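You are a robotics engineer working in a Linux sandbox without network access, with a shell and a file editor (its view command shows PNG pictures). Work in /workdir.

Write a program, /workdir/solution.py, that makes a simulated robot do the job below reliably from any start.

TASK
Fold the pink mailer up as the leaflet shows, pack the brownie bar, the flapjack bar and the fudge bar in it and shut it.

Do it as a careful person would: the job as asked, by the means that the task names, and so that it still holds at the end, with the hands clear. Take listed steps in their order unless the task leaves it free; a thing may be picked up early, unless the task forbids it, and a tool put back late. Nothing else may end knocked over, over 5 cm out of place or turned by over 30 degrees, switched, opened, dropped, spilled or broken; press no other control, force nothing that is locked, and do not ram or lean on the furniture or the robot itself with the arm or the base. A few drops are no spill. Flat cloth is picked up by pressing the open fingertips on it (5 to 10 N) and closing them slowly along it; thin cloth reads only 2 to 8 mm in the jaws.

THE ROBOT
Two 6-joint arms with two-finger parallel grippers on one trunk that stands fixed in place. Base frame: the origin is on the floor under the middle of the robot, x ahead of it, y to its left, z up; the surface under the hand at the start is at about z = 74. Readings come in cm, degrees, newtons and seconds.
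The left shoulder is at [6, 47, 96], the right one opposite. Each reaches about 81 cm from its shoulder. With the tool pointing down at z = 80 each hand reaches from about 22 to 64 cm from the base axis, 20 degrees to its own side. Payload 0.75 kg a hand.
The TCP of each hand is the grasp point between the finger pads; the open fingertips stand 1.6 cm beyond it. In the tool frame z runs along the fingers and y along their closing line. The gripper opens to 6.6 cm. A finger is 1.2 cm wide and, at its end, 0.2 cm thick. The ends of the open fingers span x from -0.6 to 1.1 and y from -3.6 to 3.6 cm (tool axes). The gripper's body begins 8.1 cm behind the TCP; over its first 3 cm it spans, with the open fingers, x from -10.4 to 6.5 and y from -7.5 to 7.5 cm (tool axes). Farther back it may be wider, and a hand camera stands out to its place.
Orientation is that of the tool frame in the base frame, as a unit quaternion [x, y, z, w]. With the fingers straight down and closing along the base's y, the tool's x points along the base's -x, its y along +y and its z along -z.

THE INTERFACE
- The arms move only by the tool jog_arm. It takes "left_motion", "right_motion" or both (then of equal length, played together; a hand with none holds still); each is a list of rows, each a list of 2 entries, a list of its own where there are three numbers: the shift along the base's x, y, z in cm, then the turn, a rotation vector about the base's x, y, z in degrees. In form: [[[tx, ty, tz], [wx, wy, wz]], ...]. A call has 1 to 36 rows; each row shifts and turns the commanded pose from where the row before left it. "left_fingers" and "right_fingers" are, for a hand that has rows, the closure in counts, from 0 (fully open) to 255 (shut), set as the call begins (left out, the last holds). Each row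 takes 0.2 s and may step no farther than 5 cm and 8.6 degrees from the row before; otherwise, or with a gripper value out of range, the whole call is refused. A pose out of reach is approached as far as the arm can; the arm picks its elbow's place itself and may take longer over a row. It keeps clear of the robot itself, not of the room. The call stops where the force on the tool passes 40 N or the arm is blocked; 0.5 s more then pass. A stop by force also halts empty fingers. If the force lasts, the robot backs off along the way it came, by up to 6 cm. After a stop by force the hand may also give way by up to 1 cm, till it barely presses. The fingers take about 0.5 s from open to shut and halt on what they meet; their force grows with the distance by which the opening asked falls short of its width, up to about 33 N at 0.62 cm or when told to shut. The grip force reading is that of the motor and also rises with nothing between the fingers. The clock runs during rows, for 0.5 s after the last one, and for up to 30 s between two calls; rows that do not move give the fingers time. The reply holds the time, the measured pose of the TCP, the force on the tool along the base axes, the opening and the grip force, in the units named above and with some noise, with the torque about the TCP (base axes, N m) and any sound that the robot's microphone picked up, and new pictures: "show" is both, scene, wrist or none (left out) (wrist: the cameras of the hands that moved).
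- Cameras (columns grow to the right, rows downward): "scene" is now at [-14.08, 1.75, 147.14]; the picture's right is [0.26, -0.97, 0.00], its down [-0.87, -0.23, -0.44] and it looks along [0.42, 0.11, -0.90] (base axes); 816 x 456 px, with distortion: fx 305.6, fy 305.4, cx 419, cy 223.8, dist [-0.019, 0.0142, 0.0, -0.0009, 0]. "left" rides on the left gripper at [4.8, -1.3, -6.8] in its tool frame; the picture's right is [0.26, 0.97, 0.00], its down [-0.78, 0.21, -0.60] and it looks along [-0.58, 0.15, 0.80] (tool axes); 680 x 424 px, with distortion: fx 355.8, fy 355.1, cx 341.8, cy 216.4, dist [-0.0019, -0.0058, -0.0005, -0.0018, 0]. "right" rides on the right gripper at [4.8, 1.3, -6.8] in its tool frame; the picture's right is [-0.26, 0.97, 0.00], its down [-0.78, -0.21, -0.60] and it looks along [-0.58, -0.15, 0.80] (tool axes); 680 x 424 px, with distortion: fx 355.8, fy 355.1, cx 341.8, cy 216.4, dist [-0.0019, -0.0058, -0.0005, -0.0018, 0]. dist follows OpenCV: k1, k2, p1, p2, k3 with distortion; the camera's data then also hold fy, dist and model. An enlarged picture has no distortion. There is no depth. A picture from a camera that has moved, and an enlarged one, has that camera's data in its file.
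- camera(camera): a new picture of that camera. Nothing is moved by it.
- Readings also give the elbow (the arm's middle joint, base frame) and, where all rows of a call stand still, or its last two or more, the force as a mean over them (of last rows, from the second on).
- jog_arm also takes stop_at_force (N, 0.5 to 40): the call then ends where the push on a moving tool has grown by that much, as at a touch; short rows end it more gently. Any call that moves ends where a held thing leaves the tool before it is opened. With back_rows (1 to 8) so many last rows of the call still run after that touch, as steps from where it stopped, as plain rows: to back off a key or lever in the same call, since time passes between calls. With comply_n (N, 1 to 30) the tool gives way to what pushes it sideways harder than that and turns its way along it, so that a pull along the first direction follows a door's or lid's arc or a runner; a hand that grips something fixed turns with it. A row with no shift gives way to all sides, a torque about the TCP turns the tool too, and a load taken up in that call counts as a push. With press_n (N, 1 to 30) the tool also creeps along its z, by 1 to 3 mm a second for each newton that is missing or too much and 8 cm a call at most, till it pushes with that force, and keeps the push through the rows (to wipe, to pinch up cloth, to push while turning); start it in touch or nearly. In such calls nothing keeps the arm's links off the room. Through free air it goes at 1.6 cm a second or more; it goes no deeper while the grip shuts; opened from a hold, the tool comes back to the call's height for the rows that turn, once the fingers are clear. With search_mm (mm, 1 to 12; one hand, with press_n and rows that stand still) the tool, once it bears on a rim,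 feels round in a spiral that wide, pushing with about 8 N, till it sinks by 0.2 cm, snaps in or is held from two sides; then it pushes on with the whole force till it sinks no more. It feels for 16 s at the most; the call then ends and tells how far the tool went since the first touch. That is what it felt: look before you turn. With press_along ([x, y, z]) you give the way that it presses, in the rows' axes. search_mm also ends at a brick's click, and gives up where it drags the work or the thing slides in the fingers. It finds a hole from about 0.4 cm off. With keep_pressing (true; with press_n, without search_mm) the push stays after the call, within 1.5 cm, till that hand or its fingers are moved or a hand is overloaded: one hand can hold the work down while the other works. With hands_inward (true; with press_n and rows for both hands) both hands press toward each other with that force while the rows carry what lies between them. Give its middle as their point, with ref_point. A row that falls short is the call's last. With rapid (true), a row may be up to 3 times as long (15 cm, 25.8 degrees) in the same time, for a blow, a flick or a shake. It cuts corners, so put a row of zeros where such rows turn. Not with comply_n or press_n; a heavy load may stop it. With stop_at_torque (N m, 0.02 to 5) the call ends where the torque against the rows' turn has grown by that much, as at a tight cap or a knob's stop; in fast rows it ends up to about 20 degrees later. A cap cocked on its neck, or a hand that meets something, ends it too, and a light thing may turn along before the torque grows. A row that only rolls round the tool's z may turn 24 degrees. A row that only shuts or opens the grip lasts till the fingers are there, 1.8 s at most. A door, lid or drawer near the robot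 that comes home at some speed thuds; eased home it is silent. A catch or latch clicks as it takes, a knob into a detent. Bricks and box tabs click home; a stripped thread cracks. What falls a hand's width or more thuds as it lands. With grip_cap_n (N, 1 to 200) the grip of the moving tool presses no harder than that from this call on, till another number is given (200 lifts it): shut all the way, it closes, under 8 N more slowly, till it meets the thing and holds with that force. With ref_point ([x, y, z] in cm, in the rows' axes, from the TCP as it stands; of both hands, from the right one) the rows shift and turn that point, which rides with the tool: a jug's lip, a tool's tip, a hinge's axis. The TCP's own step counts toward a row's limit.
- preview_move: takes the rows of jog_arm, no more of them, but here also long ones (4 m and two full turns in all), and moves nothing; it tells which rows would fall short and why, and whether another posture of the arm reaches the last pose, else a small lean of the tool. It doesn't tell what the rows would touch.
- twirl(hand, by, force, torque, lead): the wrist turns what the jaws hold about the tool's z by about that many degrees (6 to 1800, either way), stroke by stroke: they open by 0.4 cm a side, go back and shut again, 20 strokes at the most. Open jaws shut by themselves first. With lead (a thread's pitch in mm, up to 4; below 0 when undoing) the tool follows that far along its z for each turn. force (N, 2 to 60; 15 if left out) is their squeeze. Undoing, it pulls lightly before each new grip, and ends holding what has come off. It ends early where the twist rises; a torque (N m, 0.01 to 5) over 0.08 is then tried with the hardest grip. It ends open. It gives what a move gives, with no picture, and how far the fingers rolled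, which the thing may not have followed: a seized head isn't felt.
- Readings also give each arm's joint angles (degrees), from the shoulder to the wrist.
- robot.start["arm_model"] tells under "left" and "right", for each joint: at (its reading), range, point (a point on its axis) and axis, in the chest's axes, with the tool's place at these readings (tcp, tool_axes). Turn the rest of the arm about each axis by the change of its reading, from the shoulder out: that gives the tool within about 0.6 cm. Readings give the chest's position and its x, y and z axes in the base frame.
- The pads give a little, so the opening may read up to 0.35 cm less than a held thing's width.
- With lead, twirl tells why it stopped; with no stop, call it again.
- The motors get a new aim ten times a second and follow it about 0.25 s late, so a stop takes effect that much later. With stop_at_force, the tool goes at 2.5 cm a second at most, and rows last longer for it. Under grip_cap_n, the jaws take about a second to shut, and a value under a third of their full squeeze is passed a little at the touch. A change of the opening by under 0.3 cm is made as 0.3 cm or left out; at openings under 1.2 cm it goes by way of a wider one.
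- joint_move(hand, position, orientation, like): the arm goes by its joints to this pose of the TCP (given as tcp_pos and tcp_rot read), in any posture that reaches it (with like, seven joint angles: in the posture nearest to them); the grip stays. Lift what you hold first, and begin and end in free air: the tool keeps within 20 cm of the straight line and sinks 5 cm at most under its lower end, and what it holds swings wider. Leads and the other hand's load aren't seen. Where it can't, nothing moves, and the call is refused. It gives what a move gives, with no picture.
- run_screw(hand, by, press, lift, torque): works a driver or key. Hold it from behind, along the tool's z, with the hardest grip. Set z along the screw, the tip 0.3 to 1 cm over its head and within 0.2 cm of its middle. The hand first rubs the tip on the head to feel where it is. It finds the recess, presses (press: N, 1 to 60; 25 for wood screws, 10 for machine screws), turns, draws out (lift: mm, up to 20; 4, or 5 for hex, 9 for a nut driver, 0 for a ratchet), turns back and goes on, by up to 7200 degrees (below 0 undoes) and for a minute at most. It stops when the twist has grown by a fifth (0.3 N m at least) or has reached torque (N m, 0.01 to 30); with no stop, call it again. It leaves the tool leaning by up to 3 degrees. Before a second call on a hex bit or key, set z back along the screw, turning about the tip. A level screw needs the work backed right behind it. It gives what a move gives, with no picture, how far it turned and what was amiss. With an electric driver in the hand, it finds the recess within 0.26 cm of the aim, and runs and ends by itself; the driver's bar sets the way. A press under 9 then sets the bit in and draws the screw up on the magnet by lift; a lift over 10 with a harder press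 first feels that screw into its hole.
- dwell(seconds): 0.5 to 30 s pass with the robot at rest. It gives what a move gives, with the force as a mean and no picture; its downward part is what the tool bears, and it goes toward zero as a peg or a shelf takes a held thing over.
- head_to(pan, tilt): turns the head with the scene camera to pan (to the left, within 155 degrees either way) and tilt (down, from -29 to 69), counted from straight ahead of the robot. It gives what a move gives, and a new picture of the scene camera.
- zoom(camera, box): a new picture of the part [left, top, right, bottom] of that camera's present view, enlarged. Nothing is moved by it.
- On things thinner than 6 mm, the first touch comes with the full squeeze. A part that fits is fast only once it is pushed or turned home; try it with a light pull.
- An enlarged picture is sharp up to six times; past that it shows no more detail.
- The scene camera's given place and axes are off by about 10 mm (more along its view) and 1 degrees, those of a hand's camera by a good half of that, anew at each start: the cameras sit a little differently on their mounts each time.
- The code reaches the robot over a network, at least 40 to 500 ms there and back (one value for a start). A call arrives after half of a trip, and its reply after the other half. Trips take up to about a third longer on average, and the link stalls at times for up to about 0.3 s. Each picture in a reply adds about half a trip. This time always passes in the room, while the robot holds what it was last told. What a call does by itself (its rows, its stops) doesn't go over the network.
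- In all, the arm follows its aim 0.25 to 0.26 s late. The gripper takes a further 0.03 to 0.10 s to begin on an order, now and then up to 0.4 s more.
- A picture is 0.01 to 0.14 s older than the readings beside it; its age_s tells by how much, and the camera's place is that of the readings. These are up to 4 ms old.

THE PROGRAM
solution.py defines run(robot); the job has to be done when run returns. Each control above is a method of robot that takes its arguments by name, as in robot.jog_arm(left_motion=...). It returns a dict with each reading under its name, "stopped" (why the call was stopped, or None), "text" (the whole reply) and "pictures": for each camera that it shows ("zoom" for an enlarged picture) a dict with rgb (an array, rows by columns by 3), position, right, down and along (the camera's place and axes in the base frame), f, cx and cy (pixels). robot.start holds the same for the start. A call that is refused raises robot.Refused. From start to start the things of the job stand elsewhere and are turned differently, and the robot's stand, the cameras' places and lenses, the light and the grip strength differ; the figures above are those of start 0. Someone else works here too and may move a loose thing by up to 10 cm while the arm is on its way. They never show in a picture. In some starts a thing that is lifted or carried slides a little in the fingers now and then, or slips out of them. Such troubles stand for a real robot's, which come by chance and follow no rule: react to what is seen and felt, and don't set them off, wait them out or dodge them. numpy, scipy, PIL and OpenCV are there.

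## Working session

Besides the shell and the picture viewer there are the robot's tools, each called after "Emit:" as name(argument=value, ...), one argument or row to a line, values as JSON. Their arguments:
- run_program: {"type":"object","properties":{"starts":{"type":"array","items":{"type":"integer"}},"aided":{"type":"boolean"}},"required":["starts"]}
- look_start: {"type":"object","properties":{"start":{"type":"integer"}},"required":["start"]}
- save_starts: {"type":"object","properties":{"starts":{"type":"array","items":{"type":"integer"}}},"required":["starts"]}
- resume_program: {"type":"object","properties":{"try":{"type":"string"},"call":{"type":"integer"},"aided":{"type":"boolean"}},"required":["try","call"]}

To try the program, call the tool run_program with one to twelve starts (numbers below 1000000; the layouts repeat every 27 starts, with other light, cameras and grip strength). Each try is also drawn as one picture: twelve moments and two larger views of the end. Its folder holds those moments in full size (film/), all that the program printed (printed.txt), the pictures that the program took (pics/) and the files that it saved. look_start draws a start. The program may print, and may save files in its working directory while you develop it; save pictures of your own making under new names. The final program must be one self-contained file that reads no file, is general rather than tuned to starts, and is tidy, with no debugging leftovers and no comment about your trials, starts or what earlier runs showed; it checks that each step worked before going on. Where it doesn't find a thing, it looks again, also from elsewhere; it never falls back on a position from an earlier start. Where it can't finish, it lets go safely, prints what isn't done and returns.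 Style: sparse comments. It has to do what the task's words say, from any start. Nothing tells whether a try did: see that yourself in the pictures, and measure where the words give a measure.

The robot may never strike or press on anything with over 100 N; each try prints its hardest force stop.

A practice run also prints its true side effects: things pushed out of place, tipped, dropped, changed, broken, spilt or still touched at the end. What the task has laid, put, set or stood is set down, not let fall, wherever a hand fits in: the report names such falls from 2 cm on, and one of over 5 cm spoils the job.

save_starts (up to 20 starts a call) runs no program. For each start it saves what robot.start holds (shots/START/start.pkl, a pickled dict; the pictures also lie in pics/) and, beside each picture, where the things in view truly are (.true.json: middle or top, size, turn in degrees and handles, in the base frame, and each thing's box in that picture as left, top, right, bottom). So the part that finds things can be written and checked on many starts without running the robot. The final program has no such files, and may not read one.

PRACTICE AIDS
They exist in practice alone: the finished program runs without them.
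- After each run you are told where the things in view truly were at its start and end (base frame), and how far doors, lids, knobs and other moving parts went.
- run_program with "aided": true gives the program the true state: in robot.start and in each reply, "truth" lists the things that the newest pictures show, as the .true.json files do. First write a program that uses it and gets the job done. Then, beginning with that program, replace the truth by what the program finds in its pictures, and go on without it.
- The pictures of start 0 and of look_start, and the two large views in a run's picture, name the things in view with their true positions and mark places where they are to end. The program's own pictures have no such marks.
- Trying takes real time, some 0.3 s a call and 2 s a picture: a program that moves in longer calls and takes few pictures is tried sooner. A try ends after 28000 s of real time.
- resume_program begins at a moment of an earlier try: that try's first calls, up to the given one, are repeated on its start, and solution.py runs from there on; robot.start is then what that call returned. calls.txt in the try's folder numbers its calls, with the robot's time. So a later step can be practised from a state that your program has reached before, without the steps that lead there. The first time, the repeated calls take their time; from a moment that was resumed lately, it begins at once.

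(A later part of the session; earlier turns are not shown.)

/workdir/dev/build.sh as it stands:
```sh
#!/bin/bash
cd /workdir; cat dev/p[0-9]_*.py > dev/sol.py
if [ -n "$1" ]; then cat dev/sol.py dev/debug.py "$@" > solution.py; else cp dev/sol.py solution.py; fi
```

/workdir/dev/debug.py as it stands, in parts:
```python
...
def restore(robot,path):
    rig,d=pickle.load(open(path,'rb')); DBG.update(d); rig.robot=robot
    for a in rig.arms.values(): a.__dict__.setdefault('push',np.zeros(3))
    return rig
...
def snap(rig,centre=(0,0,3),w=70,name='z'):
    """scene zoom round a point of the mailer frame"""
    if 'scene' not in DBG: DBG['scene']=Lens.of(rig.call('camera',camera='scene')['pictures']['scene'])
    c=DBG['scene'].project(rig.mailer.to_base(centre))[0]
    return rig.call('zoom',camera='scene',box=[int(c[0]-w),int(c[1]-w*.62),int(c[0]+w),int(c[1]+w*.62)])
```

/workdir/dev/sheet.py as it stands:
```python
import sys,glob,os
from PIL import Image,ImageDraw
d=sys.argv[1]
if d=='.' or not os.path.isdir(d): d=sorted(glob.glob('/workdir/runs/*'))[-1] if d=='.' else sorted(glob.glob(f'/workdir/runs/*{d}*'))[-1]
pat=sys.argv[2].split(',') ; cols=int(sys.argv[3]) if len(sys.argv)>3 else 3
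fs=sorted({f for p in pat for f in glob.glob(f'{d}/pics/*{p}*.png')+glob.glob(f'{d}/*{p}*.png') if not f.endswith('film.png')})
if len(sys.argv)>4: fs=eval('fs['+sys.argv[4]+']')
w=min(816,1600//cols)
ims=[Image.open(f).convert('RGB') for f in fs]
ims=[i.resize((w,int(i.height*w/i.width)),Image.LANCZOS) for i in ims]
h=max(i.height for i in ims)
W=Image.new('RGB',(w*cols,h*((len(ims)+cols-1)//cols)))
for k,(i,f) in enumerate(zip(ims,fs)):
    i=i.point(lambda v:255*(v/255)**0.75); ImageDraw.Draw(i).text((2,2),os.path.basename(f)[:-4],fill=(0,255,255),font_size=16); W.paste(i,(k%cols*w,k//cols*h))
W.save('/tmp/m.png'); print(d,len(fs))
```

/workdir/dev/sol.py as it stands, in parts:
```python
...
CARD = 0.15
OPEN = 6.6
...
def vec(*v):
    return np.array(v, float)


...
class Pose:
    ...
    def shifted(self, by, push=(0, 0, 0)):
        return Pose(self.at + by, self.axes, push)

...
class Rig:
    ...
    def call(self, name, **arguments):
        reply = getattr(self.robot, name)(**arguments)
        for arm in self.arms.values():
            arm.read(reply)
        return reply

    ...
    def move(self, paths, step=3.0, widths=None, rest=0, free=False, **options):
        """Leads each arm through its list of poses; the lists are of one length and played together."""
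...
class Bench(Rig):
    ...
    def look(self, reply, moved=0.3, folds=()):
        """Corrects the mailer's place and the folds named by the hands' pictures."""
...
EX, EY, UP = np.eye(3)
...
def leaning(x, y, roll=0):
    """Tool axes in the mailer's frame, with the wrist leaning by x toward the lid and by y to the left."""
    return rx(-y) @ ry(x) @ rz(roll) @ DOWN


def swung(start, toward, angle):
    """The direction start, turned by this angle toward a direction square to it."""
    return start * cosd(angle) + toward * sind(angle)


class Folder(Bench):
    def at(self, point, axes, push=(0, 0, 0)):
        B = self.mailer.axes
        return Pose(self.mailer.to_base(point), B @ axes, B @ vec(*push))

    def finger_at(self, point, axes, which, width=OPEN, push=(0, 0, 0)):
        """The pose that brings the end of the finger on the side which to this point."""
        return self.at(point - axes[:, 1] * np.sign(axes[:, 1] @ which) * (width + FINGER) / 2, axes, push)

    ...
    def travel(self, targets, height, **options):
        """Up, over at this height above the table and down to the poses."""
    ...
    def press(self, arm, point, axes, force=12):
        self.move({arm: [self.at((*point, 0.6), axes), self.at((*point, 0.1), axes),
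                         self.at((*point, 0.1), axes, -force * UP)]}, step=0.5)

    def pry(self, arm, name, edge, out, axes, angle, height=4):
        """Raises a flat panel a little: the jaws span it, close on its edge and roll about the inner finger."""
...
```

Emit:
resume_program(
  try="013_start7",
  call=10,
  aided=true,
)

```text
start 7: the program ran to its end; ended at 112 s after 27 calls; force stops 0; side effects: none; picture: runs/023_start7/film.png
truly, at the start (base frame, cm): pink mailer middle [33.8, 2.4, 74.1], turned -94.0 degrees; brownie bar middle [50.7, 26.0, 74.9], turned 96.0 degrees; pink mailer inside top [34.2, 2.3, 74.2], turned -94.0 degrees; flapjack bar middle [54.9, -37.2, 74.8], turned 18.0 degrees; fudge bar middle [46.4, -27.8, 74.8], turned 9.0 degrees; pink mailer right inner wall middle [32.4, -17.2, 74.1], turned to 0.0 degrees (shut 90.0, open 0.0); pink mailer right wall top middle [32.7, -13.8, 74.1], turned to 0.0 degrees (shut 90.0, open 0.0); pink mailer right outer wall middle [32.9, -10.4, 74.1], turned to 0.0 degrees (shut 90.0, open 0.0); pink mailer left outer wall middle [34.7, 15.1, 74.1], turned to 0.0 degrees (shut 90.0, open 0.0); pink mailer right back ear middle [42.1, -10.3, 74.1], turned to 0.0 degrees (shut 90.0, open 0.0); pink mailer left wall top middle [34.9, 18.6, 74.1], turned to 0.0 degrees (shut 90.0, open 0.0); pink mailer left front ear middle [25.5, 15.0, 74.1], turned to -0.0 degrees (shut 90.0, open 0.0); pink mailer left back ear middle [43.8, 13.8, 74.1], turned to 0.0 degrees (shut 90.0, open 0.0); pink mailer front wall middle [24.6, 3.0, 74.1], turned to 0.0 degrees (shut 90.0, open 0.0); pink mailer left inner wall middle [35.2, 21.9, 74.1], turned to 0.0 degrees (shut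 90.0, open 0.0); pink mailer back wall middle [43.1, 1.7, 74.1], turned to -0.0 degrees (shut 90.0, open 0.0)
truly, at the end (base frame, cm): pink mailer middle [32.7, 0.3, 74.1], turned -92.0 degrees; brownie bar middle [50.7, 26.0, 74.9], turned 96.0 degrees; pink mailer inside top [33.1, 0.3, 74.2], turned -92.0 degrees; flapjack bar middle [54.9, -37.2, 74.8], turned 18.0 degrees; fudge bar middle [46.4, -27.8, 74.8], turned 9.0 degrees; pink mailer right back ear middle [41.5, -9.5, 76.8], turned to 85.5 degrees (shut 90.0, open 0.0); pink mailer left back ear middle [42.1, 9.5, 76.8], turned to 87.2 degrees (shut 90.0, open 0.0); pink mailer right outer wall middle [32.3, -12.5, 74.1], turned to 0.0 degrees (shut 90.0, open 0.0); pink mailer left outer wall middle [33.0, 13.1, 74.1], turned to 0.0 degrees (shut 90.0, open 0.0); pink mailer left wall top middle [33.1, 16.6, 74.1], turned to -0.0 degrees (shut 90.0, open 0.0); pink mailer right wall top middle [32.2, -15.9, 74.1], turned to 0.0 degrees (shut 90.0, open 0.0); pink mailer left inner wall middle [33.2, 19.9, 74.1], turned to -0.0 degrees (shut 90.0, open 0.0); pink mailer right inner wall middle [32.1, -19.3, 74.1], turned to -0.0 degrees (shut 90.0, open 0.0); pink mailer back wall middle [42.0, 0.1, 74.1], turned to -0.0 degrees (shut 90.0, open 0.0); pink mailer right front ear middle [23.2, -11.5, 74.1], turned to 0.0 degrees (shut 90.0, open 0.0); pink mailer left front ear middle [23.9, 12.7, 74.1], turned to 0.0 degrees (shut 90.0, open 0.0)
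truly, parts that move: pink mailer right inner wall turns from 90 (shut) to 0 (open) degrees: 0 at the start, 0 to 0 on the way, -0 at the end; pink mailer right wall top turns from 90 (shut) to 0 (open) degrees: 0 at the start, 0 to 0 on the way, 0 at the end; pink mailer right outer wall turns from 90 (shut) to 0 (open) degrees: 0 at the start, 0 to 0 on the way, 0 at the end; pink mailer left outer wall turns from 90 (shut) to 0 (open) degrees: 0 at the start, 0 to 0 on the way, 0 at the end; pink mailer right back ear turns from 90 (shut) to 0 (open) degrees: 0 at the start, 0 to 164.3 on the way, 85.5 at the end; pink mailer left wall top turns from 90 (shut) to 0 (open) degrees: 0 at the start, 0 to 0 on the way, -0 at the end; pink mailer left front ear turns from 90 (shut) to 0 (open) degrees: -0 at the start, -0 to -0 on the way, 0 at the end; pink mailer left back ear turns from 90 (shut) to 0 (open) degrees: 0 at the start, 0 to 168.2 on the way, 87.2 at the end
```

```bash
cd /workdir; cat $(ls -d runs/* | tail -1)/log.txt
```

```text
#11 t28 jog_ | l [-0.08 14.25  9.92] e[-0.08  0.25 -0.08] F[ 5. -4. -4.] w0.00/22 | r [ 0.98 -2.05  1.88] e[-0.02 -0.05 -0.12] F[-3. -4.  3.] w4.94/0
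      ## [[33.8, 2.4, 74.1] -4 t0] 
   look [ 0.07 -0.08  0.2 ] [46, 7] {} [34.33  2.13 -4.14]
#12 t32 jog_ | r [ 0.96 -1.97  0.08] e[-0.04  0.03 -0.02] F[ -5. -10.  12.] w4.90/0
#13 t34 jog_ | r [ 1.03 -1.91  0.05] e[ 0.03  0.09 -0.05] F[ 7. 11.  4.] w4.91/0
#14 t35 jog_ | r [ 0.96 -2.09  2.72] e[-0.04 -0.09 -0.28] F[-1.  0. -6.] w4.94/0
#15 t38 jog_ | r [  8.69 -12.16   1.69] e[ 0.09 -0.16  0.26] F[1. 2. 4.] w6.60/0
      ## [[32.5, 0.2, 74.1] -2 t0] 
   look [ 0.27  0.37 -2.09] [59] {} [33.09  0.1  -2.23]
#16 t41 jog_ | r [  8.5  -12.04  -0.04] e[-0.1  -0.04  0.03] F[-6. -8. 23.] w6.54/0
#17 t47 jog_ | r [  8.47 -11.84  -0.08] e[-0.13  0.16 -0.  ] F[-1. -3. 22.] w6.06/8
#18 t51 jog_ | r [  8.54 -11.61   0.96] e[-0.06 -0.02  0.07] F[ -9. -12.  23.] w5.99/7
#19 t52 jog_ | r [  8.55 -11.32   1.53] e[-0.05  0.06  0.1 ] F[ -9. -14.  22.] w5.92/8
#20 t54 jog_ | r [  8.62 -11.12   2.67] e[ 0.02  0.26 -0.25] F[12. 16. -5.] w6.60/0
#21 t58 jog_ | l [2.96 3.97 2.17] e[-0.04 -0.03  0.17] F[0. 1. 4.] w0.00/22 | r [  8.81 -13.81   4.33] e[ 0.21  0.3  -0.06] F[1. 1. 4.] w6.60/0
      ## [[32.7, 0.5, 74.1] -2 t0] rbe=11
   look [0.09 0.21 0.35 1.07] [27, 80] {'right back ear': np.float64(10.9)} [33.18  0.31 -1.88]
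#22 t61 jog_ | l [3.08 4.05 0.15] e[0.08 0.05 0.05] F[-3.  2. 14.] w0.00/22
#23 t68 jog_ | r [ 8.57 -2.49  3.76] e[-0.03  0.15  0.45] F[-5. -6.  5.] w6.60/0
#24 t70 jog_ | r [ 8.48 -6.14  9.51] e[-0.12  0.2  -0.03] F[ 2.  2. -6.] w6.60/0
#25 t73 jog_ | l [ 3.23 10.06  8.99] e[ 0.23  0.06 -0.01] F[ 9. -7. -4.] w0.00/22 | r [  3.74 -13.09   8.85] e[-0.26 -0.09 -0.15] F[ 5.  4. -4.] w6.60/0
      ## [[32.6, 0.7, 74.1] -2 t0] rbe=86
   look [ 0.06  0.19 -0.14 -8.03] [53, 83] {'right back ear': np.float64(84.0)} [33.24  0.51 -2.01]
#26 t76 jog_ | l [ 8.51 11.87  1.5 ] e[-0.09 -0.12  0.07] F[ 1. -0.  3.] w6.59/0
      ## [[32.6, 0.7, 74.1] -2 t0] rbe=86
   look [-0.01 -0.09 -0.24] [47] {} [33.23  0.41 -2.25]
#27 t79 jog_ | l [ 8.7  11.79  0.03] e[ 0.1  -0.21  0.1 ] F[-5.  5. 22.] w6.55/0
#28 t85 jog_ | l [ 8.7  11.63  0.02] e[ 0.1  -0.37  0.1 ] F[-0. -0. 21.] w6.22/6
#29 t89 jog_ | l [ 8.76 11.43  1.05] e[ 0.16 -0.25  0.15] F[-4.  4. 19.] w6.13/8
#30 t90 jog_ | l [ 8.81 11.12  1.61] e[ 0.21 -0.32  0.15] F[-4.  6. 20.] w6.05/6
#31 t92 jog_ | l [ 8.75 11.36  2.76] e[ 0.15 -0.09 -0.2 ] F[ 13. -15.  -5.] w6.55/0
#32 t96 jog_ | l [ 8.63 14.29  4.29] e[ 0.03  0.18 -0.1 ] F[-5.  1.  5.] w6.55/0 | r [ 3.06 -3.91  2.13] e[0.06 0.09 0.13] F[1. 1. 4.] w0.00/22
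      ## [[32.8, 0.5, 74.1] -2 t0] lbe=9.8 rbe=86
   look [ 0.12 -0.03  0.33 -0.03] [81, 42] {'left back ear': np.float64(9.8)} [33.35  0.38 -1.91]
#33 t99 jog_ | r [ 3.02 -3.93  0.06] e[ 0.02  0.07 -0.04] F[-2. -1. 11.] w0.00/22
#34 t106 jog_ | l [8.74 2.62 3.41] e[ 0.14 -0.02  0.1 ] F[-6.  6.  5.] w6.54/0
#35 t109 jog_ | l [8.77 6.44 9.39] e[ 0.17  0.1  -0.14] F[ 1.  0. -6.] w6.55/0
#36 t111 jog_ | l [ 4.03 13.08  8.96] e[ 0.03  0.08 -0.04] F[ 8. -5. -5.] w6.55/0 | r [  2.95 -10.08   8.75] e[-0.05 -0.08 -0.25] F[ 6.  8. -4.] w0.00/22
      ## [[32.7, 0.3, 74.1] -2 t0] lbe=87 rbe=86
   look [-0.09 -0.19 -0.1  -6.11] [86, 61] {'left back ear': np.float64(85.9)} [33.26  0.2  -2.01]
#37 t111 zoom
      ## [[32.7, 0.3, 74.1] -2 t0] lbe=87 rbe=86
=== checkpoint ears at call 37
```

```bash
cd /workdir
cat > /tmp/e.py <<'E'
def run(robot):
    g=restore(robot,'../023_start7/ck_ears.pkl'); L,R=g.arms['left'],g.arms['right']; g.__class__=Folder
    def grip(b,push=0):
        u,v=swung(EX,UP,b),swung(UP,-EX,b)
        return g.at(vec(6.1,9.4,CARD/2)+4.0*u+3.8*v,leaning(-b/3,0),-push*UP)
    firm=leaning(0,-30)
    r=g.travel({L:grip(0).shifted(3.5*UP),R:g.at((2,-13,2),firm)},8,widths={L:4},show='wrist'); g.look(r)
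    g.press(R,(2,-13),firm)
    g.move({L:[grip(0)]},step=1)
    g.move({L:[grip(0)]},widths={L:0},grip_cap_n=5,rest=3,show='wrist')
    for a in (30,60,90):
        g.move({L:[grip(b) for b in np.linspace(a-25,a,6)]},step=.7,show='wrist')
        snap(g,(8,0,6),90)
    g.move({L:[grip(90,10)]},widths={L:0},grip_cap_n=200,rest=2)
    g.move({R:[g.at((2,-13,3),firm),g.at((-4,-22,10),leaning(-20,-40,30))]},show='wrist')
    snap(g,(8,0,6),90)
    for k in range(4):
        g.call('dwell',seconds=30)
    snap(g,(8,0,6),90)
    g.move({L:[grip(90)]},widths={L:3},rest=2)
    g.call('dwell',seconds=5)
    snap(g,(8,0,6),90)
    g.call('camera',camera='right')
E
dev/build.sh /tmp/e.py
```

```text
(no output)
```

Emit:
resume_program(
  try="023_start7",
  call=37,
  aided=true,
)

```text
start 7: the program ran to its end; ended at 264 s after 22 calls; force stops 0; side effects: bake box right front ear is still touched; picture: runs/024_start7/film.png
truly, at the start (base frame, cm): pink mailer middle [33.8, 2.4, 74.1], turned -94.0 degrees; brownie bar middle [50.7, 26.0, 74.9], turned 96.0 degrees; pink mailer inside top [34.2, 2.3, 74.2], turned -94.0 degrees; flapjack bar middle [54.9, -37.2, 74.8], turned 18.0 degrees; fudge bar middle [46.4, -27.8, 74.8], turned 9.0 degrees; pink mailer right inner wall middle [32.4, -17.2, 74.1], turned to 0.0 degrees (shut 90.0, open 0.0); pink mailer right wall top middle [32.7, -13.8, 74.1], turned to 0.0 degrees (shut 90.0, open 0.0); pink mailer right outer wall middle [32.9, -10.4, 74.1], turned to 0.0 degrees (shut 90.0, open 0.0); pink mailer left outer wall middle [34.7, 15.1, 74.1], turned to 0.0 degrees (shut 90.0, open 0.0); pink mailer right back ear middle [42.1, -10.3, 74.1], turned to 0.0 degrees (shut 90.0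, open 0.0); pink mailer left wall top middle [34.9, 18.6, 74.1], turned to 0.0 degrees (shut 90.0, open 0.0); pink mailer left front ear middle [25.5, 15.0, 74.1], turned to -0.0 degrees (shut 90.0, open 0.0); pink mailer left back ear middle [43.8, 13.8, 74.1], turned to 0.0 degrees (shut 90.0, open 0.0); pink mailer front wall middle [24.6, 3.0, 74.1], turned to 0.0 degrees (shut 90.0, open 0.0); pink mailer left inner wall middle [35.2, 21.9, 74.1], turned to 0.0 degrees (shut 90.0, open 0.0); pink mailer back wall middle [43.1, 1.7, 74.1], turned to -0.0 degrees (shut 90.0, open 0.0)
truly, at the end (base frame, cm): pink mailer middle [28.5, 0.5, 75.1], turned -91.0 degrees; brownie bar middle [50.7, 26.0, 74.9], turned 96.0 degrees; pink mailer inside top [29.0, 0.5, 75.1], turned -91.0 degrees; flapjack bar middle [54.9, -37.2, 74.8], turned 18.0 degrees; fudge bar middle [46.4, -27.8, 74.8], turned 9.0 degrees; pink mailer left back ear middle [37.8, 9.8, 76.8], turned to 87.2 degrees (shut 90.0, open 0.0); pink mailer left outer wall middle [28.8, 13.3, 75.1], turned to 0.1 degrees (shut 90.0, open 0.0); pink mailer left wall top middle [28.9, 16.8, 75.1], turned to -0.0 degrees (shut 90.0, open 0.0); pink mailer back wall middle [37.8, 0.3, 74.1], turned to 10.1 degrees (shut 90.0, open 0.0); pink mailer right inner wall middle [28.1, -19.1, 75.1], turned to -0.1 degrees (shut 90.0, open 0.0); pink mailer left inner wall middle [29.0, 20.2, 75.1], turned to -0.0 degrees (shut 90.0, open 0.0); pink mailer right wall top middle [28.2, -15.7, 75.1], turned to 0.0 degrees (shut 90.0, open 0.0); pink mailer left lid wing middle [47.3, 11.3, 74.2], turned to 0.1 degrees (shut 90.0, open 0.0); pink mailer right outer wall middle [28.3, -12.2, 75.1], turned to 0.1 degrees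 (shut 90.0, open 0.0); pink mailer left front ear middle [19.8, 12.8, 76.6], turned to 0.0 degrees (shut 90.0, open 0.0); pink mailer lid middle [46.9, 0.1, 74.2], turned to -0.2 degrees (shut 90.0, open 0.0)
truly, parts that move: pink mailer right inner wall turns from 90 (shut) to 0 (open) degrees: 0 at the start, -0.1 to 0 on the way, -0.1 at the end; pink mailer right wall top turns from 90 (shut) to 0 (open) degrees: 0 at the start, 0 to 0.1 on the way, 0 at the end; pink mailer right outer wall turns from 90 (shut) to 0 (open) degrees: 0 at the start, 0 to 2.8 on the way, 0.1 at the end; pink mailer left outer wall turns from 90 (shut) to 0 (open) degrees: 0 at the start, 0 to 0.1 on the way, 0.1 at the end; pink mailer right back ear turns from 90 (shut) to 0 (open) degrees: 0 at the start, 0 to 164.3 on the way, 85.5 at the end; pink mailer left wall top turns from 90 (shut) to 0 (open) degrees: 0 at the start, 0 to 0 on the way, -0 at the end; pink mailer left front ear turns from 90 (shut) to 0 (open) degrees: -0 at the start, -0 to -0 on the way, 0 at the end; pink mailer left back ear turns from 90 (shut) to 0 (open) degrees: 0 at the start, 0 to 168.2 on the way, 87.2 at the end
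```

```bash
cd /workdir; cat $(ls -d runs/* | tail -1)/log.txt; python3 dev/sheet.py . zoom,right 3
```

```text
#38 t114 jog_ | l [9.89 9.48 7.3 ] e[-0.21  0.08 -0.08] F[-7.  8.  2.] w4.06/0 | r [  2.06 -13.2    2.04] e[ 0.06 -0.2   0.04] F[-0.  1.  4.] w0.00/22
      ## [[32.7, 0.3, 74.1] -2 t0] lbe=87 rbe=86
   look [ 0.08 -0.05 -0.1 ] [53, 43] {} [33.34  0.14 -2.11]
#39 t117 jog_ | r [  2.27 -13.06   0.03] e[ 0.27 -0.06 -0.07] F[-2. -2. 12.] w0.00/22
#40 t118 jog_ | l [10.28  9.21  4.17] e[ 0.18 -0.19  0.29] F[-3.  3.  4.] w4.06/0
#41 t122 jog_ | l [10.25  9.2   3.96] e[ 0.15 -0.2   0.08] F[ 3. -2.  4.] w0.10/28
      ## [[32.7, 0.4, 74.1] -2 t0] lbe=91 rbe=86
#42 t124 jog_ | l [8.39 9.6  5.55] e[0.73 0.2  0.18] F[12. -9. -4.] w0.10/29
      ## [[32.0, 0.3, 74.6] 1 t3] B=9.9 rfe=2.7 lbe=87 rbe=86 ro=2.8
#43 t124 zoom
      ## [[32.0, 0.3, 74.6] 1 t3] B=10 rfe=2.7 lbe=87 rbe=86 ro=2.8
#44 t126 jog_ | l [5.63 9.82 5.58] e[0.82 0.42 0.14] F[11. -7. -4.] w0.26/6
      ## [[30.9, 0.1, 74.3] 5 t1] B=20 rfe=1.3 lbe=90 rbe=86 ro=1.2
#45 t126 zoom
      ## [[30.9, 0.1, 74.3] 5 t1] B=20 rfe=1.3 lbe=90 rbe=86 ro=1.2
#46 t129 jog_ | l [3.87 9.58 5.07] e[1.57 0.18 0.99] F[5. 0. 9.] w0.38/6
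      ## [[30.6, 0.0, 74.1] 7 t0] B=29 rfe=1.3 lbe=93 rbe=86
#47 t129 zoom
      ## [[30.6, 0.0, 74.1] 7 t0] B=29 rfe=1.3 lbe=93 rbe=86
#48 t131 jog_ | l [3.75 9.91 4.92] e[1.45 0.51 0.84] F[ 5. -1. 17.] w0.19/28
#49 t133 jog_ | r [ -4.02 -21.62  10.25] e[-0.02  0.38  0.25] F[ 6.  6. -3.] w0.00/22
      ## [[29.3, 0.5, 74.1] 0 t0] B=29 Lid=-0.3 lbe=89
#50 t133 zoom
      ## [[29.2, 0.5, 74.1] 0 t0] B=29 Lid=-0.3 lbe=89
#51 t164 dwel
#52 t195 dwel
#53 t226 dwel
#54 t256 dwel
#55 t256 zoom
      ## [[28.5, 0.5, 74.1] -1 t0] B=28 Lid=-0.3 lbe=90 rbe=86
#56 t258 jog_ | l [2.06 9.4  3.56] e[-0.24 -0.   -0.51] F[ 0.  2. -2.] w2.99/0
#57 t264 dwel
#58 t264 zoom
      ## [[28.5, 0.5, 75.1] -1 t10] B=10 lbe=87
#59 t264 came
      ## [[28.5, 0.5, 75.1] -1 t10] B=10 lbe=87
/workdir/runs/024_start7 11
```

View /tmp/m.png

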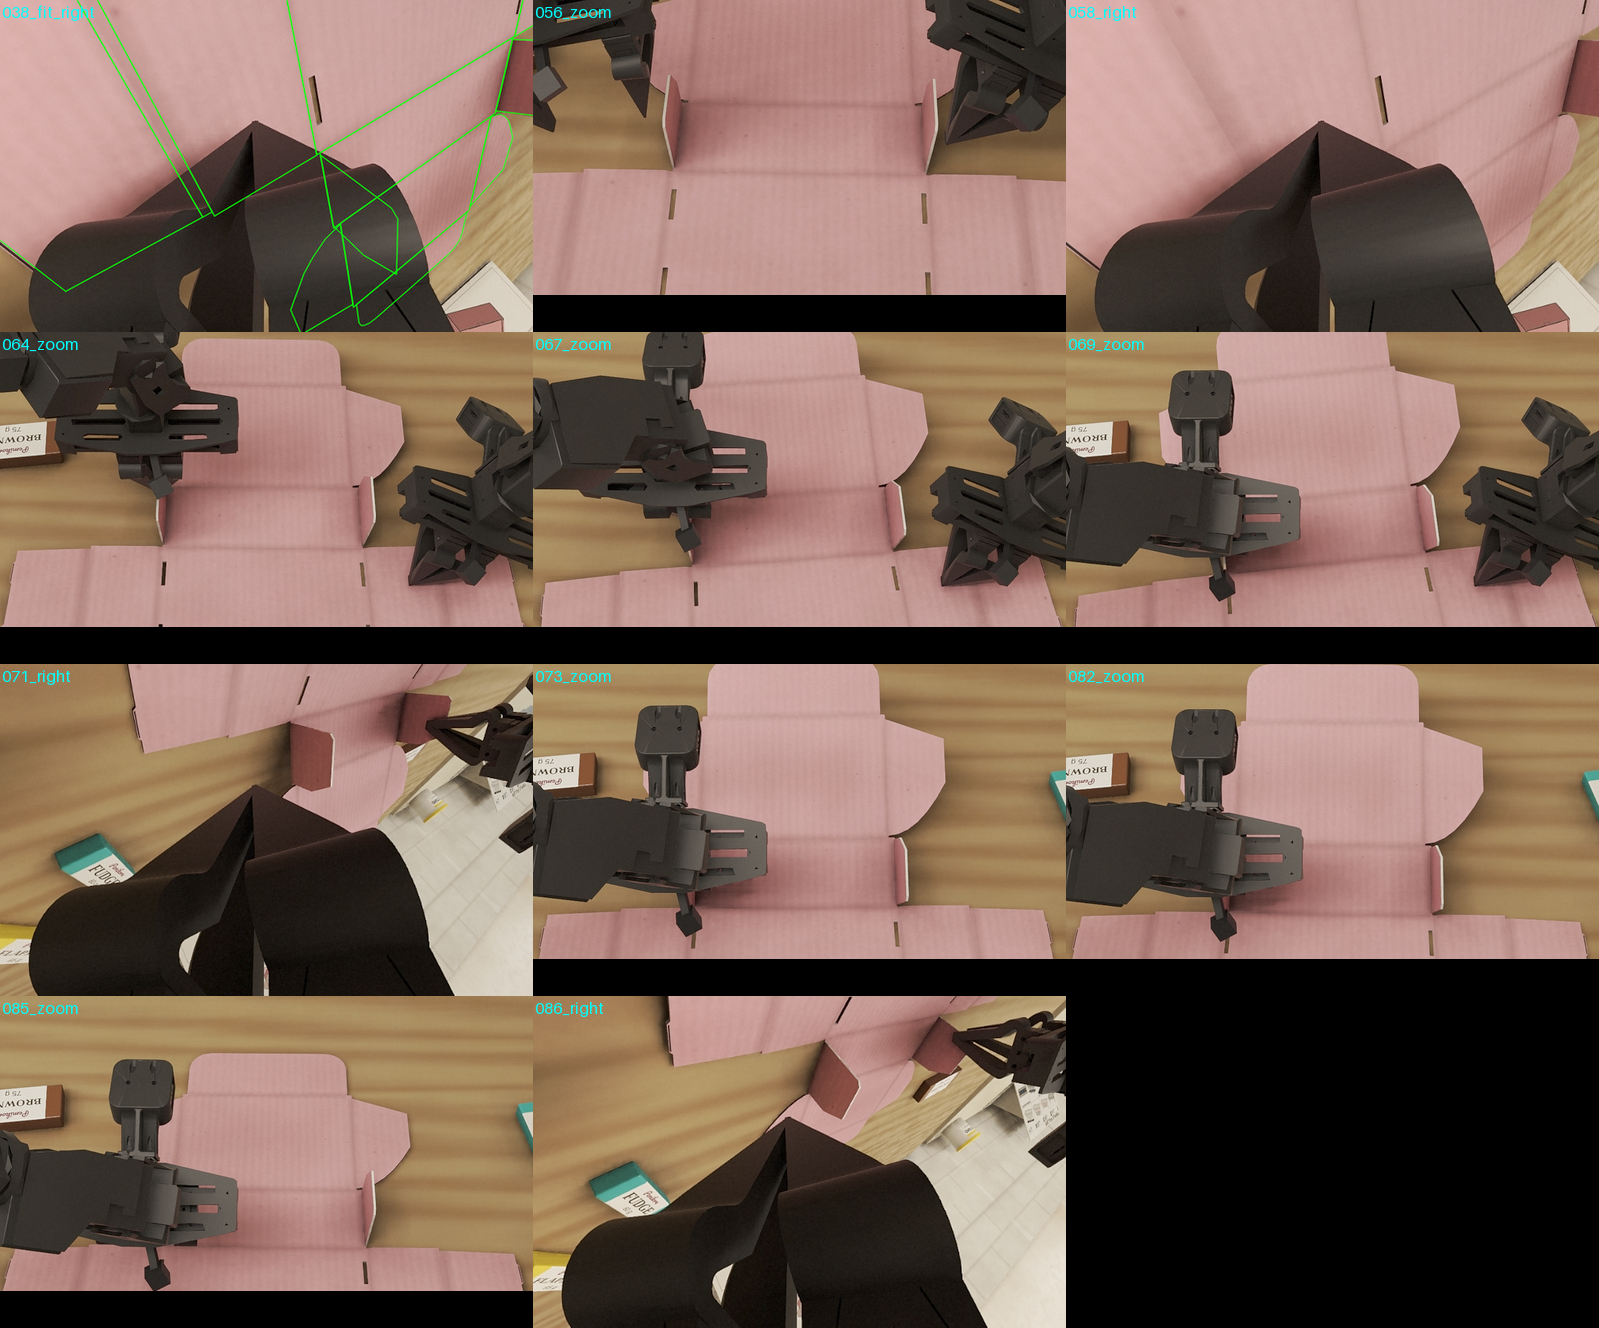

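```bash
cd /workdir
cat > /tmp/e.py <<'E'
def run(robot):
    g=restore(robot,'../023_start7/ck_ears.pkl'); L,R=g.arms['left'],g.arms['right']; g.__class__=Folder
    out=-EY; axes=leaning(0,-45); firm=leaning(0,30)
    def pose(h,angle,radius=4.4): return g.finger_at(vec(*h,.075)+radius*swung(out,UP,angle),axes,out)
    # free push on standing ear
    h=(8.6,-9.35)
    g.travel({R:pose(h,70),L:g.at((0,20,10),firm)},8,widths={R:OPEN},show='wrist')
    for a in (88,96,110):
        g.move({R:[pose(h,a)]},step=.4,rest=2,show='wrist')
    g.look(g.move({R:[pose(h,70,5.5)]},show='wrist'),1.5)
    # creep on the right inner wall
    g.pry(R,'right inner wall'[:-5],(0,-22.6),out,leaning(0,0),28,8)
    g.look(g.travel({R:g.finger_at(vec(0,-24,2),axes,out),L:g.at((0,-4,2),leaning(0,35))},7,widths={L:0},show='wrist'),.6,['right inner'])
    g.press(L,(0,-4),leaning(0,35))
    h=(0,-16.47); n=6.13
    g.move({R:[pose(h,1.8,n+.6),pose(h,2.2,n-.4),pose(h,12,n-.9)]},step=.8,show='wrist')
    for a in (30,50,70,90,110):
        g.move({R:[pose(h,a-10,n-1.2),pose(h,a,n-1.2)]},step=.8,show='wrist')
    snap(g,(0,-10,3),70)
    for n_dwell in (0,1,3,6):
        g.move({R:[pose(h,a,n-1.2) for a in (30,50,70,90,110)]},step=1.5,show='wrist') if n_dwell else None
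        for k in range(n_dwell): g.call('dwell',seconds=30)
        g.call('camera',camera='right')
        g.move({R:[pose(h,a,n-1.2) for a in (90,70,50,30,10)]},step=1.5,show='wrist')
        g.call('dwell',seconds=20); g.call('camera',camera='right')
    snap(g,(0,-10,3),70)
E
dev/build.sh /tmp/e.py
```

```text
(no output)
```

Emit:
resume_program(
  try="023_start7",
  call=37,
  aided=true,
)

```text
start 7: the program ran to its end; ended at 565 s after 50 calls; force stops 0; side effects: bake box is still touched; picture: runs/025_start7/film.png
truly, at the start (base frame, cm): pink mailer middle [33.8, 2.4, 74.1], turned -94.0 degrees; brownie bar middle [50.7, 26.0, 74.9], turned 96.0 degrees; pink mailer inside top [34.2, 2.3, 74.2], turned -94.0 degrees; flapjack bar middle [54.9, -37.2, 74.8], turned 18.0 degrees; fudge bar middle [46.4, -27.8, 74.8], turned 9.0 degrees; pink mailer right inner wall middle [32.4, -17.2, 74.1], turned to 0.0 degrees (shut 90.0, open 0.0); pink mailer right wall top middle [32.7, -13.8, 74.1], turned to 0.0 degrees (shut 90.0, open 0.0); pink mailer right outer wall middle [32.9, -10.4, 74.1], turned to 0.0 degrees (shut 90.0, open 0.0); pink mailer left outer wall middle [34.7, 15.1, 74.1], turned to 0.0 degrees (shut 90.0, open 0.0); pink mailer right back ear middle [42.1, -10.3, 74.1], turned to 0.0 degrees (shut 90.0, open 0.0); pink mailer left wall top middle [34.9, 18.6, 74.1], turned to 0.0 degrees (shut 90.0, open 0.0); pink mailer left front ear middle [25.5, 15.0, 74.1], turned to -0.0 degrees (shut 90.0, open 0.0); pink mailer left back ear middle [43.8, 13.8, 74.1], turned to 0.0 degrees (shut 90.0, open 0.0); pink mailer front wall middle [24.6, 3.0, 74.1], turned to 0.0 degrees (shut 90.0, open 0.0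); pink mailer left inner wall middle [35.2, 21.9, 74.1], turned to 0.0 degrees (shut 90.0, open 0.0); pink mailer back wall middle [43.1, 1.7, 74.1], turned to -0.0 degrees (shut 90.0, open 0.0)
truly, at the end (base frame, cm): pink mailer middle [32.9, 0.2, 74.1], turned -91.0 degrees; brownie bar middle [50.7, 26.0, 74.9], turned 96.0 degrees; pink mailer inside top [33.3, 0.2, 74.2], turned -91.0 degrees; flapjack bar middle [54.9, -37.2, 74.8], turned 18.0 degrees; fudge bar middle [46.4, -27.8, 74.8], turned 9.0 degrees; pink mailer right inner wall middle [32.4, -18.3, 78.6], turned to 11.0 degrees (shut 90.0, open 0.0); pink mailer right wall top middle [32.5, -15.5, 76.7], turned to 1.3 degrees (shut 90.0, open 0.0); pink mailer right outer wall middle [32.6, -12.3, 75.3], turned to 22.8 degrees (shut 90.0, open 0.0); pink mailer front wall middle [23.6, 0.4, 74.1], turned to 0.0 degrees (shut 90.0, open 0.0); pink mailer back wall middle [42.2, 0.0, 74.1], turned to -0.0 degrees (shut 90.0, open 0.0); pink mailer right back ear middle [41.8, -9.6, 76.8], turned to 85.5 degrees (shut 90.0, open 0.0); pink mailer right front ear middle [23.4, -11.7, 74.1], turned to -0.0 degrees (shut 90.0, open 0.0); pink mailer left back ear middle [42.2, 9.5, 76.8], turned to 87.1 degrees (shut 90.0, open 0.0); pink mailer left outer wall middle [33.2, 13.0, 74.1], turned to 0.0 degrees (shut 90.0, open 0.0); pink mailer left front ear middle [24.0, 12.5, 74.1], turned to -0.0 degrees (shut 90.0, open 0.0); pink mailer lid middle [51.4, -0.2, 74.1], turned to -0.0 degrees (shut 90.0, open 0.0)
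truly, parts that move: pink mailer right inner wall turns from 90 (shut) to 0 (open) degrees: 0 at the start, 0 to 29.4 on the way, 11 at the end; pink mailer right wall top turns from 90 (shut) to 0 (open) degrees: 0 at the start, -0.2 to 8.7 on the way, 1.3 at the end; pink mailer right outer wall turns from 90 (shut) to 0 (open) degrees: 0 at the start, 0 to 45 on the way, 22.8 at the end; pink mailer left outer wall turns from 90 (shut) to 0 (open) degrees: 0 at the start, 0 to 0 on the way, 0 at the end; pink mailer right back ear turns from 90 (shut) to 0 (open) degrees: 0 at the start, 0 to 109.3 on the way, 85.5 at the end; pink mailer left wall top turns from 90 (shut) to 0 (open) degrees: 0 at the start, 0 to 0 on the way, -0 at the end; pink mailer left front ear turns from 90 (shut) to 0 (open) degrees: -0 at the start, -0 to -0 on the way, -0 at the end; pink mailer left back ear turns from 90 (shut) to 0 (open) degrees: 0 at the start, 0 to 87.2 on the way, 87.1 at the end
```

```bash
cd /workdir; grep -v dwel $(ls -d runs/* | tail -1)/log.txt | cut -c1-150
```

```text
#38 t114 jog_ | l [ 0.21 19.94 10.09] e[ 0.21 -0.06  0.09] F[ 7. -4. -4.] w6.55/0 | r [ 8.87 -8.51  6.95] e[ 0.27 -0.04  0.35] F[-3. -2.  4.] w6.58/0
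      ## [[32.7, 0.3, 74.1] -2 t0] lbe=87 rbe=86
#39 t116 jog_ | r [ 8.59 -7.05  6.93] e[-0.01  0.07  0.07] F[-7. -6.  3.] w6.58/0
      ## [[32.7, 0.3, 74.1] -2 t0] lbe=87 rbe=89
#40 t117 jog_ | r [ 8.65 -6.45  6.93] e[0.05 0.05 0.09] F[-7. -6.  3.] w6.58/0
      ## [[32.7, 0.3, 74.1] -2 t0] lbe=87 rbe=96
#41 t119 jog_ | r [ 8.69 -5.41  6.72] e[0.09 0.05 0.12] F[-7. -7.  3.] w6.58/0
      ## [[32.7, 0.3, 74.1] -2 t0] lbe=87 rbe=109
#42 t120 jog_ | r [ 8.62 -8.78  7.44] e[ 0.02  0.06 -0.19] F[ 7.  4. -7.] w6.58/0
      ## [[32.7, 0.3, 74.1] -2 t0] lbe=87 rbe=86
   look [0.02 0.03 0.18] [83] {} [33.28  0.23 -1.83]
#43 t124 jog_ | r [ -0.1  -19.61   1.44] e[-0.1   0.04  0.01] F[0. 1. 3.] w6.58/0
      ## [[32.7, 0.3, 74.1] -2 t0] lbe=87 rbe=86
   look [-0.12  0.04 -0.19] [28] {} [33.16  0.27 -2.02]
#44 t126 jog_ | r [ -0.   -19.71  -0.13] e[-0.   -0.06 -0.05] F[-1. -4. 20.] w6.55/0
#45 t132 jog_ | r [ -0.01 -19.53  -0.13] e[-0.01  0.12 -0.05] F[-0. -2. 21.] w6.18/5
#46 t136 jog_ | r [  0.01 -19.33   0.91] e[ 0.01 -0.03  0.01] F[-5. -9. 22.] w6.13/8
#47 t137 jog_ | r [  0.02 -19.08   1.48] e[ 0.02 -0.    0.03] F[-5. -9. 22.] w6.10/6
#48 t139 jog_ | r [  0.22 -18.8    2.9 ] e[ 0.22  0.28 -0.05] F[ 5.  6. -6.] w6.60/0
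#49 t143 jog_ | l [-0.59 -4.03  1.79] e[-0.59 -0.03 -0.21] F[-5.  7.  5.] w0.00/19 | r [  0.   -21.59   4.35] e[ 0.    0.02 -0.04] F[-2.  1.  5.] w6.6
      ## [[32.7, 0.4, 74.1] -2 t0] lbe=87 rbe=86 ri=8.5
   look [-0.01 -0.12  0.02 -1.34] [23, 83] {'right inner': np.float64(8.5)} [33.15  0.15 -2.  ]
#50 t146 jog_ | l [-0.29 -4.21  0.24] e[-0.29 -0.21  0.14] F[-5.  7. 16.] w0.00/19
#51 t148 jog_ | r [  0.08 -19.15   3.49] e[ 0.08  0.04 -0.06] F[ 1. -1. -6.] w6.60/0
      ## [[32.7, 0.3, 74.1] -2 t0] lbe=87 rbe=86 ro=3.3 rt=1.7 ri=12
#52 t149 jog_ | r [ -0.01 -18.43   4.9 ] e[-0.01 -0.08 -0.03] F[-0. -3. -7.] w6.60/0
      ## [[32.7, 0.3, 74.1] -2 t0] lbe=87 rbe=86 ro=7.9 rt=4.2 ri=15
#53 t151 jog_ | r [  0.08 -17.4    6.2 ] e[ 0.08 -0.15 -0.05] F[ 0. -2. -8.] w6.60/1
      ## [[32.7, 0.3, 74.1] -2 t0] lbe=87 rbe=86 ro=12 rt=7.2 ri=19
#54 t152 jog_ | r [  0.06 -15.85   7.05] e[ 0.06 -0.09 -0.05] F[-1. -2. -8.] w6.60/0
      ## [[32.7, 0.3, 74.1] -2 t0] lbe=87 rbe=86 ro=20 rt=8.7 ri=21
#55 t154 jog_ | r [  0.19 -14.09   7.31] e[ 0.19 -0.01 -0.08] F[-5. -7.  3.] w6.60/0
      ## [[32.7, 0.3, 74.1] -2 t0] lbe=87 rbe=86 ro=31 rt=7.5 ri=18
#56 t155 jog_ | r [  0.18 -12.45   7.05] e[ 0.18 -0.06 -0.05] F[-5. -7.  2.] w6.60/0
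      ## [[32.7, 0.3, 74.1] -2 t0] lbe=87 rbe=86 ro=42 rt=3.2 ri=12
#57 t155 zoom
      ## [[32.7, 0.3, 74.1] -2 t0] lbe=87 rbe=86 ro=42 rt=3.1 ri=12
#58 t155 came
      ## [[32.7, 0.3, 74.1] -2 t0] lbe=87 rbe=86 ro=42 rt=3.1 ri=12
#59 t158 jog_ | r [ -0.04 -18.77   3.3 ] e[-0.04  0.17 -0.02] F[1. 2. 4.] w6.60/0
      ## [[32.7, 0.2, 74.1] -2 t0] lbe=87 rbe=86 ro=18 rt=1.3 ri=11
#61 t179 came
      ## [[32.8, 0.2, 74.1] -2 t0] lbe=87 rbe=86 ro=18 rt=1.3 ri=11
#62 t182 jog_ | r [  0.1  -12.43   6.93] e[ 0.1  -0.04 -0.17] F[-5. -6.  5.] w6.60/0
      ## [[32.8, 0.2, 74.1] -2 t0] lbe=87 rbe=86 ro=42 rt=2.6 ri=12
#64 t213 came
      ## [[32.8, 0.2, 74.1] -2 t0] lbe=87 rbe=86 ro=44 rt=2.4 ri=11
#65 t216 jog_ | r [ -0.1  -18.83   3.37] e[-0.1   0.1   0.05] F[1. 2. 5.] w6.60/0
      ## [[32.8, 0.2, 74.1] -2 t0] lbe=87 rbe=86 ro=22 rt=1.3 ri=11
#67 t236 came
      ## [[32.8, 0.2, 74.1] -2 t0] lbe=87 rbe=86 ro=22 rt=1.3 ri=11
#68 t239 jog_ | r [  0.15 -12.47   6.96] e[ 0.15 -0.07 -0.14] F[-5. -6.  2.] w6.60/0
      ## [[32.8, 0.2, 74.1] -2 t0] lbe=87 rbe=86 ro=43 rt=1.7 ri=11
#72 t331 came
      ## [[32.8, 0.2, 74.1] -2 t0] lbe=87 rbe=86 ro=44 rt=1.7 ri=11
#73 t334 jog_ | r [ -0.01 -18.76   3.28] e[-0.01  0.17 -0.04] F[0. 1. 4.] w6.60/0
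      ## [[32.8, 0.2, 74.1] -2 t0] lbe=87 rbe=86 ro=22 rt=1.3 ri=11
#75 t355 came
      ## [[32.8, 0.2, 74.1] -1 t0] lbe=87 rbe=86 ro=22 rt=1.3 ri=11
#76 t358 jog_ | r [  0.16 -12.36   6.99] e[ 0.16  0.04 -0.11] F[-5. -7.  4.] w6.60/0
      ## [[32.8, 0.2, 74.1] -1 t0] lbe=87 rbe=86 ro=44 rt=1.8 ri=11
#83 t541 came
      ## [[32.9, 0.2, 74.1] -1 t0] lbe=87 rbe=86 ro=44 rt=1.5 ri=11
#84 t544 jog_ | r [  0.03 -18.74   3.34] e[0.03 0.19 0.02] F[1. 3. 4.] w6.60/0
      ## [[32.9, 0.2, 74.1] -1 t0] lbe=87 rbe=86 ro=23 rt=1.3 ri=11
#86 t565 came
      ## [[32.9, 0.2, 74.1] -1 t0] lbe=87 rbe=86 ro=23 rt=1.3 ri=11
#87 t565 zoom
      ## [[32.9, 0.2, 74.1] -1 t0] lbe=87 rbe=86 ro=23 rt=1.3 ri=11
```

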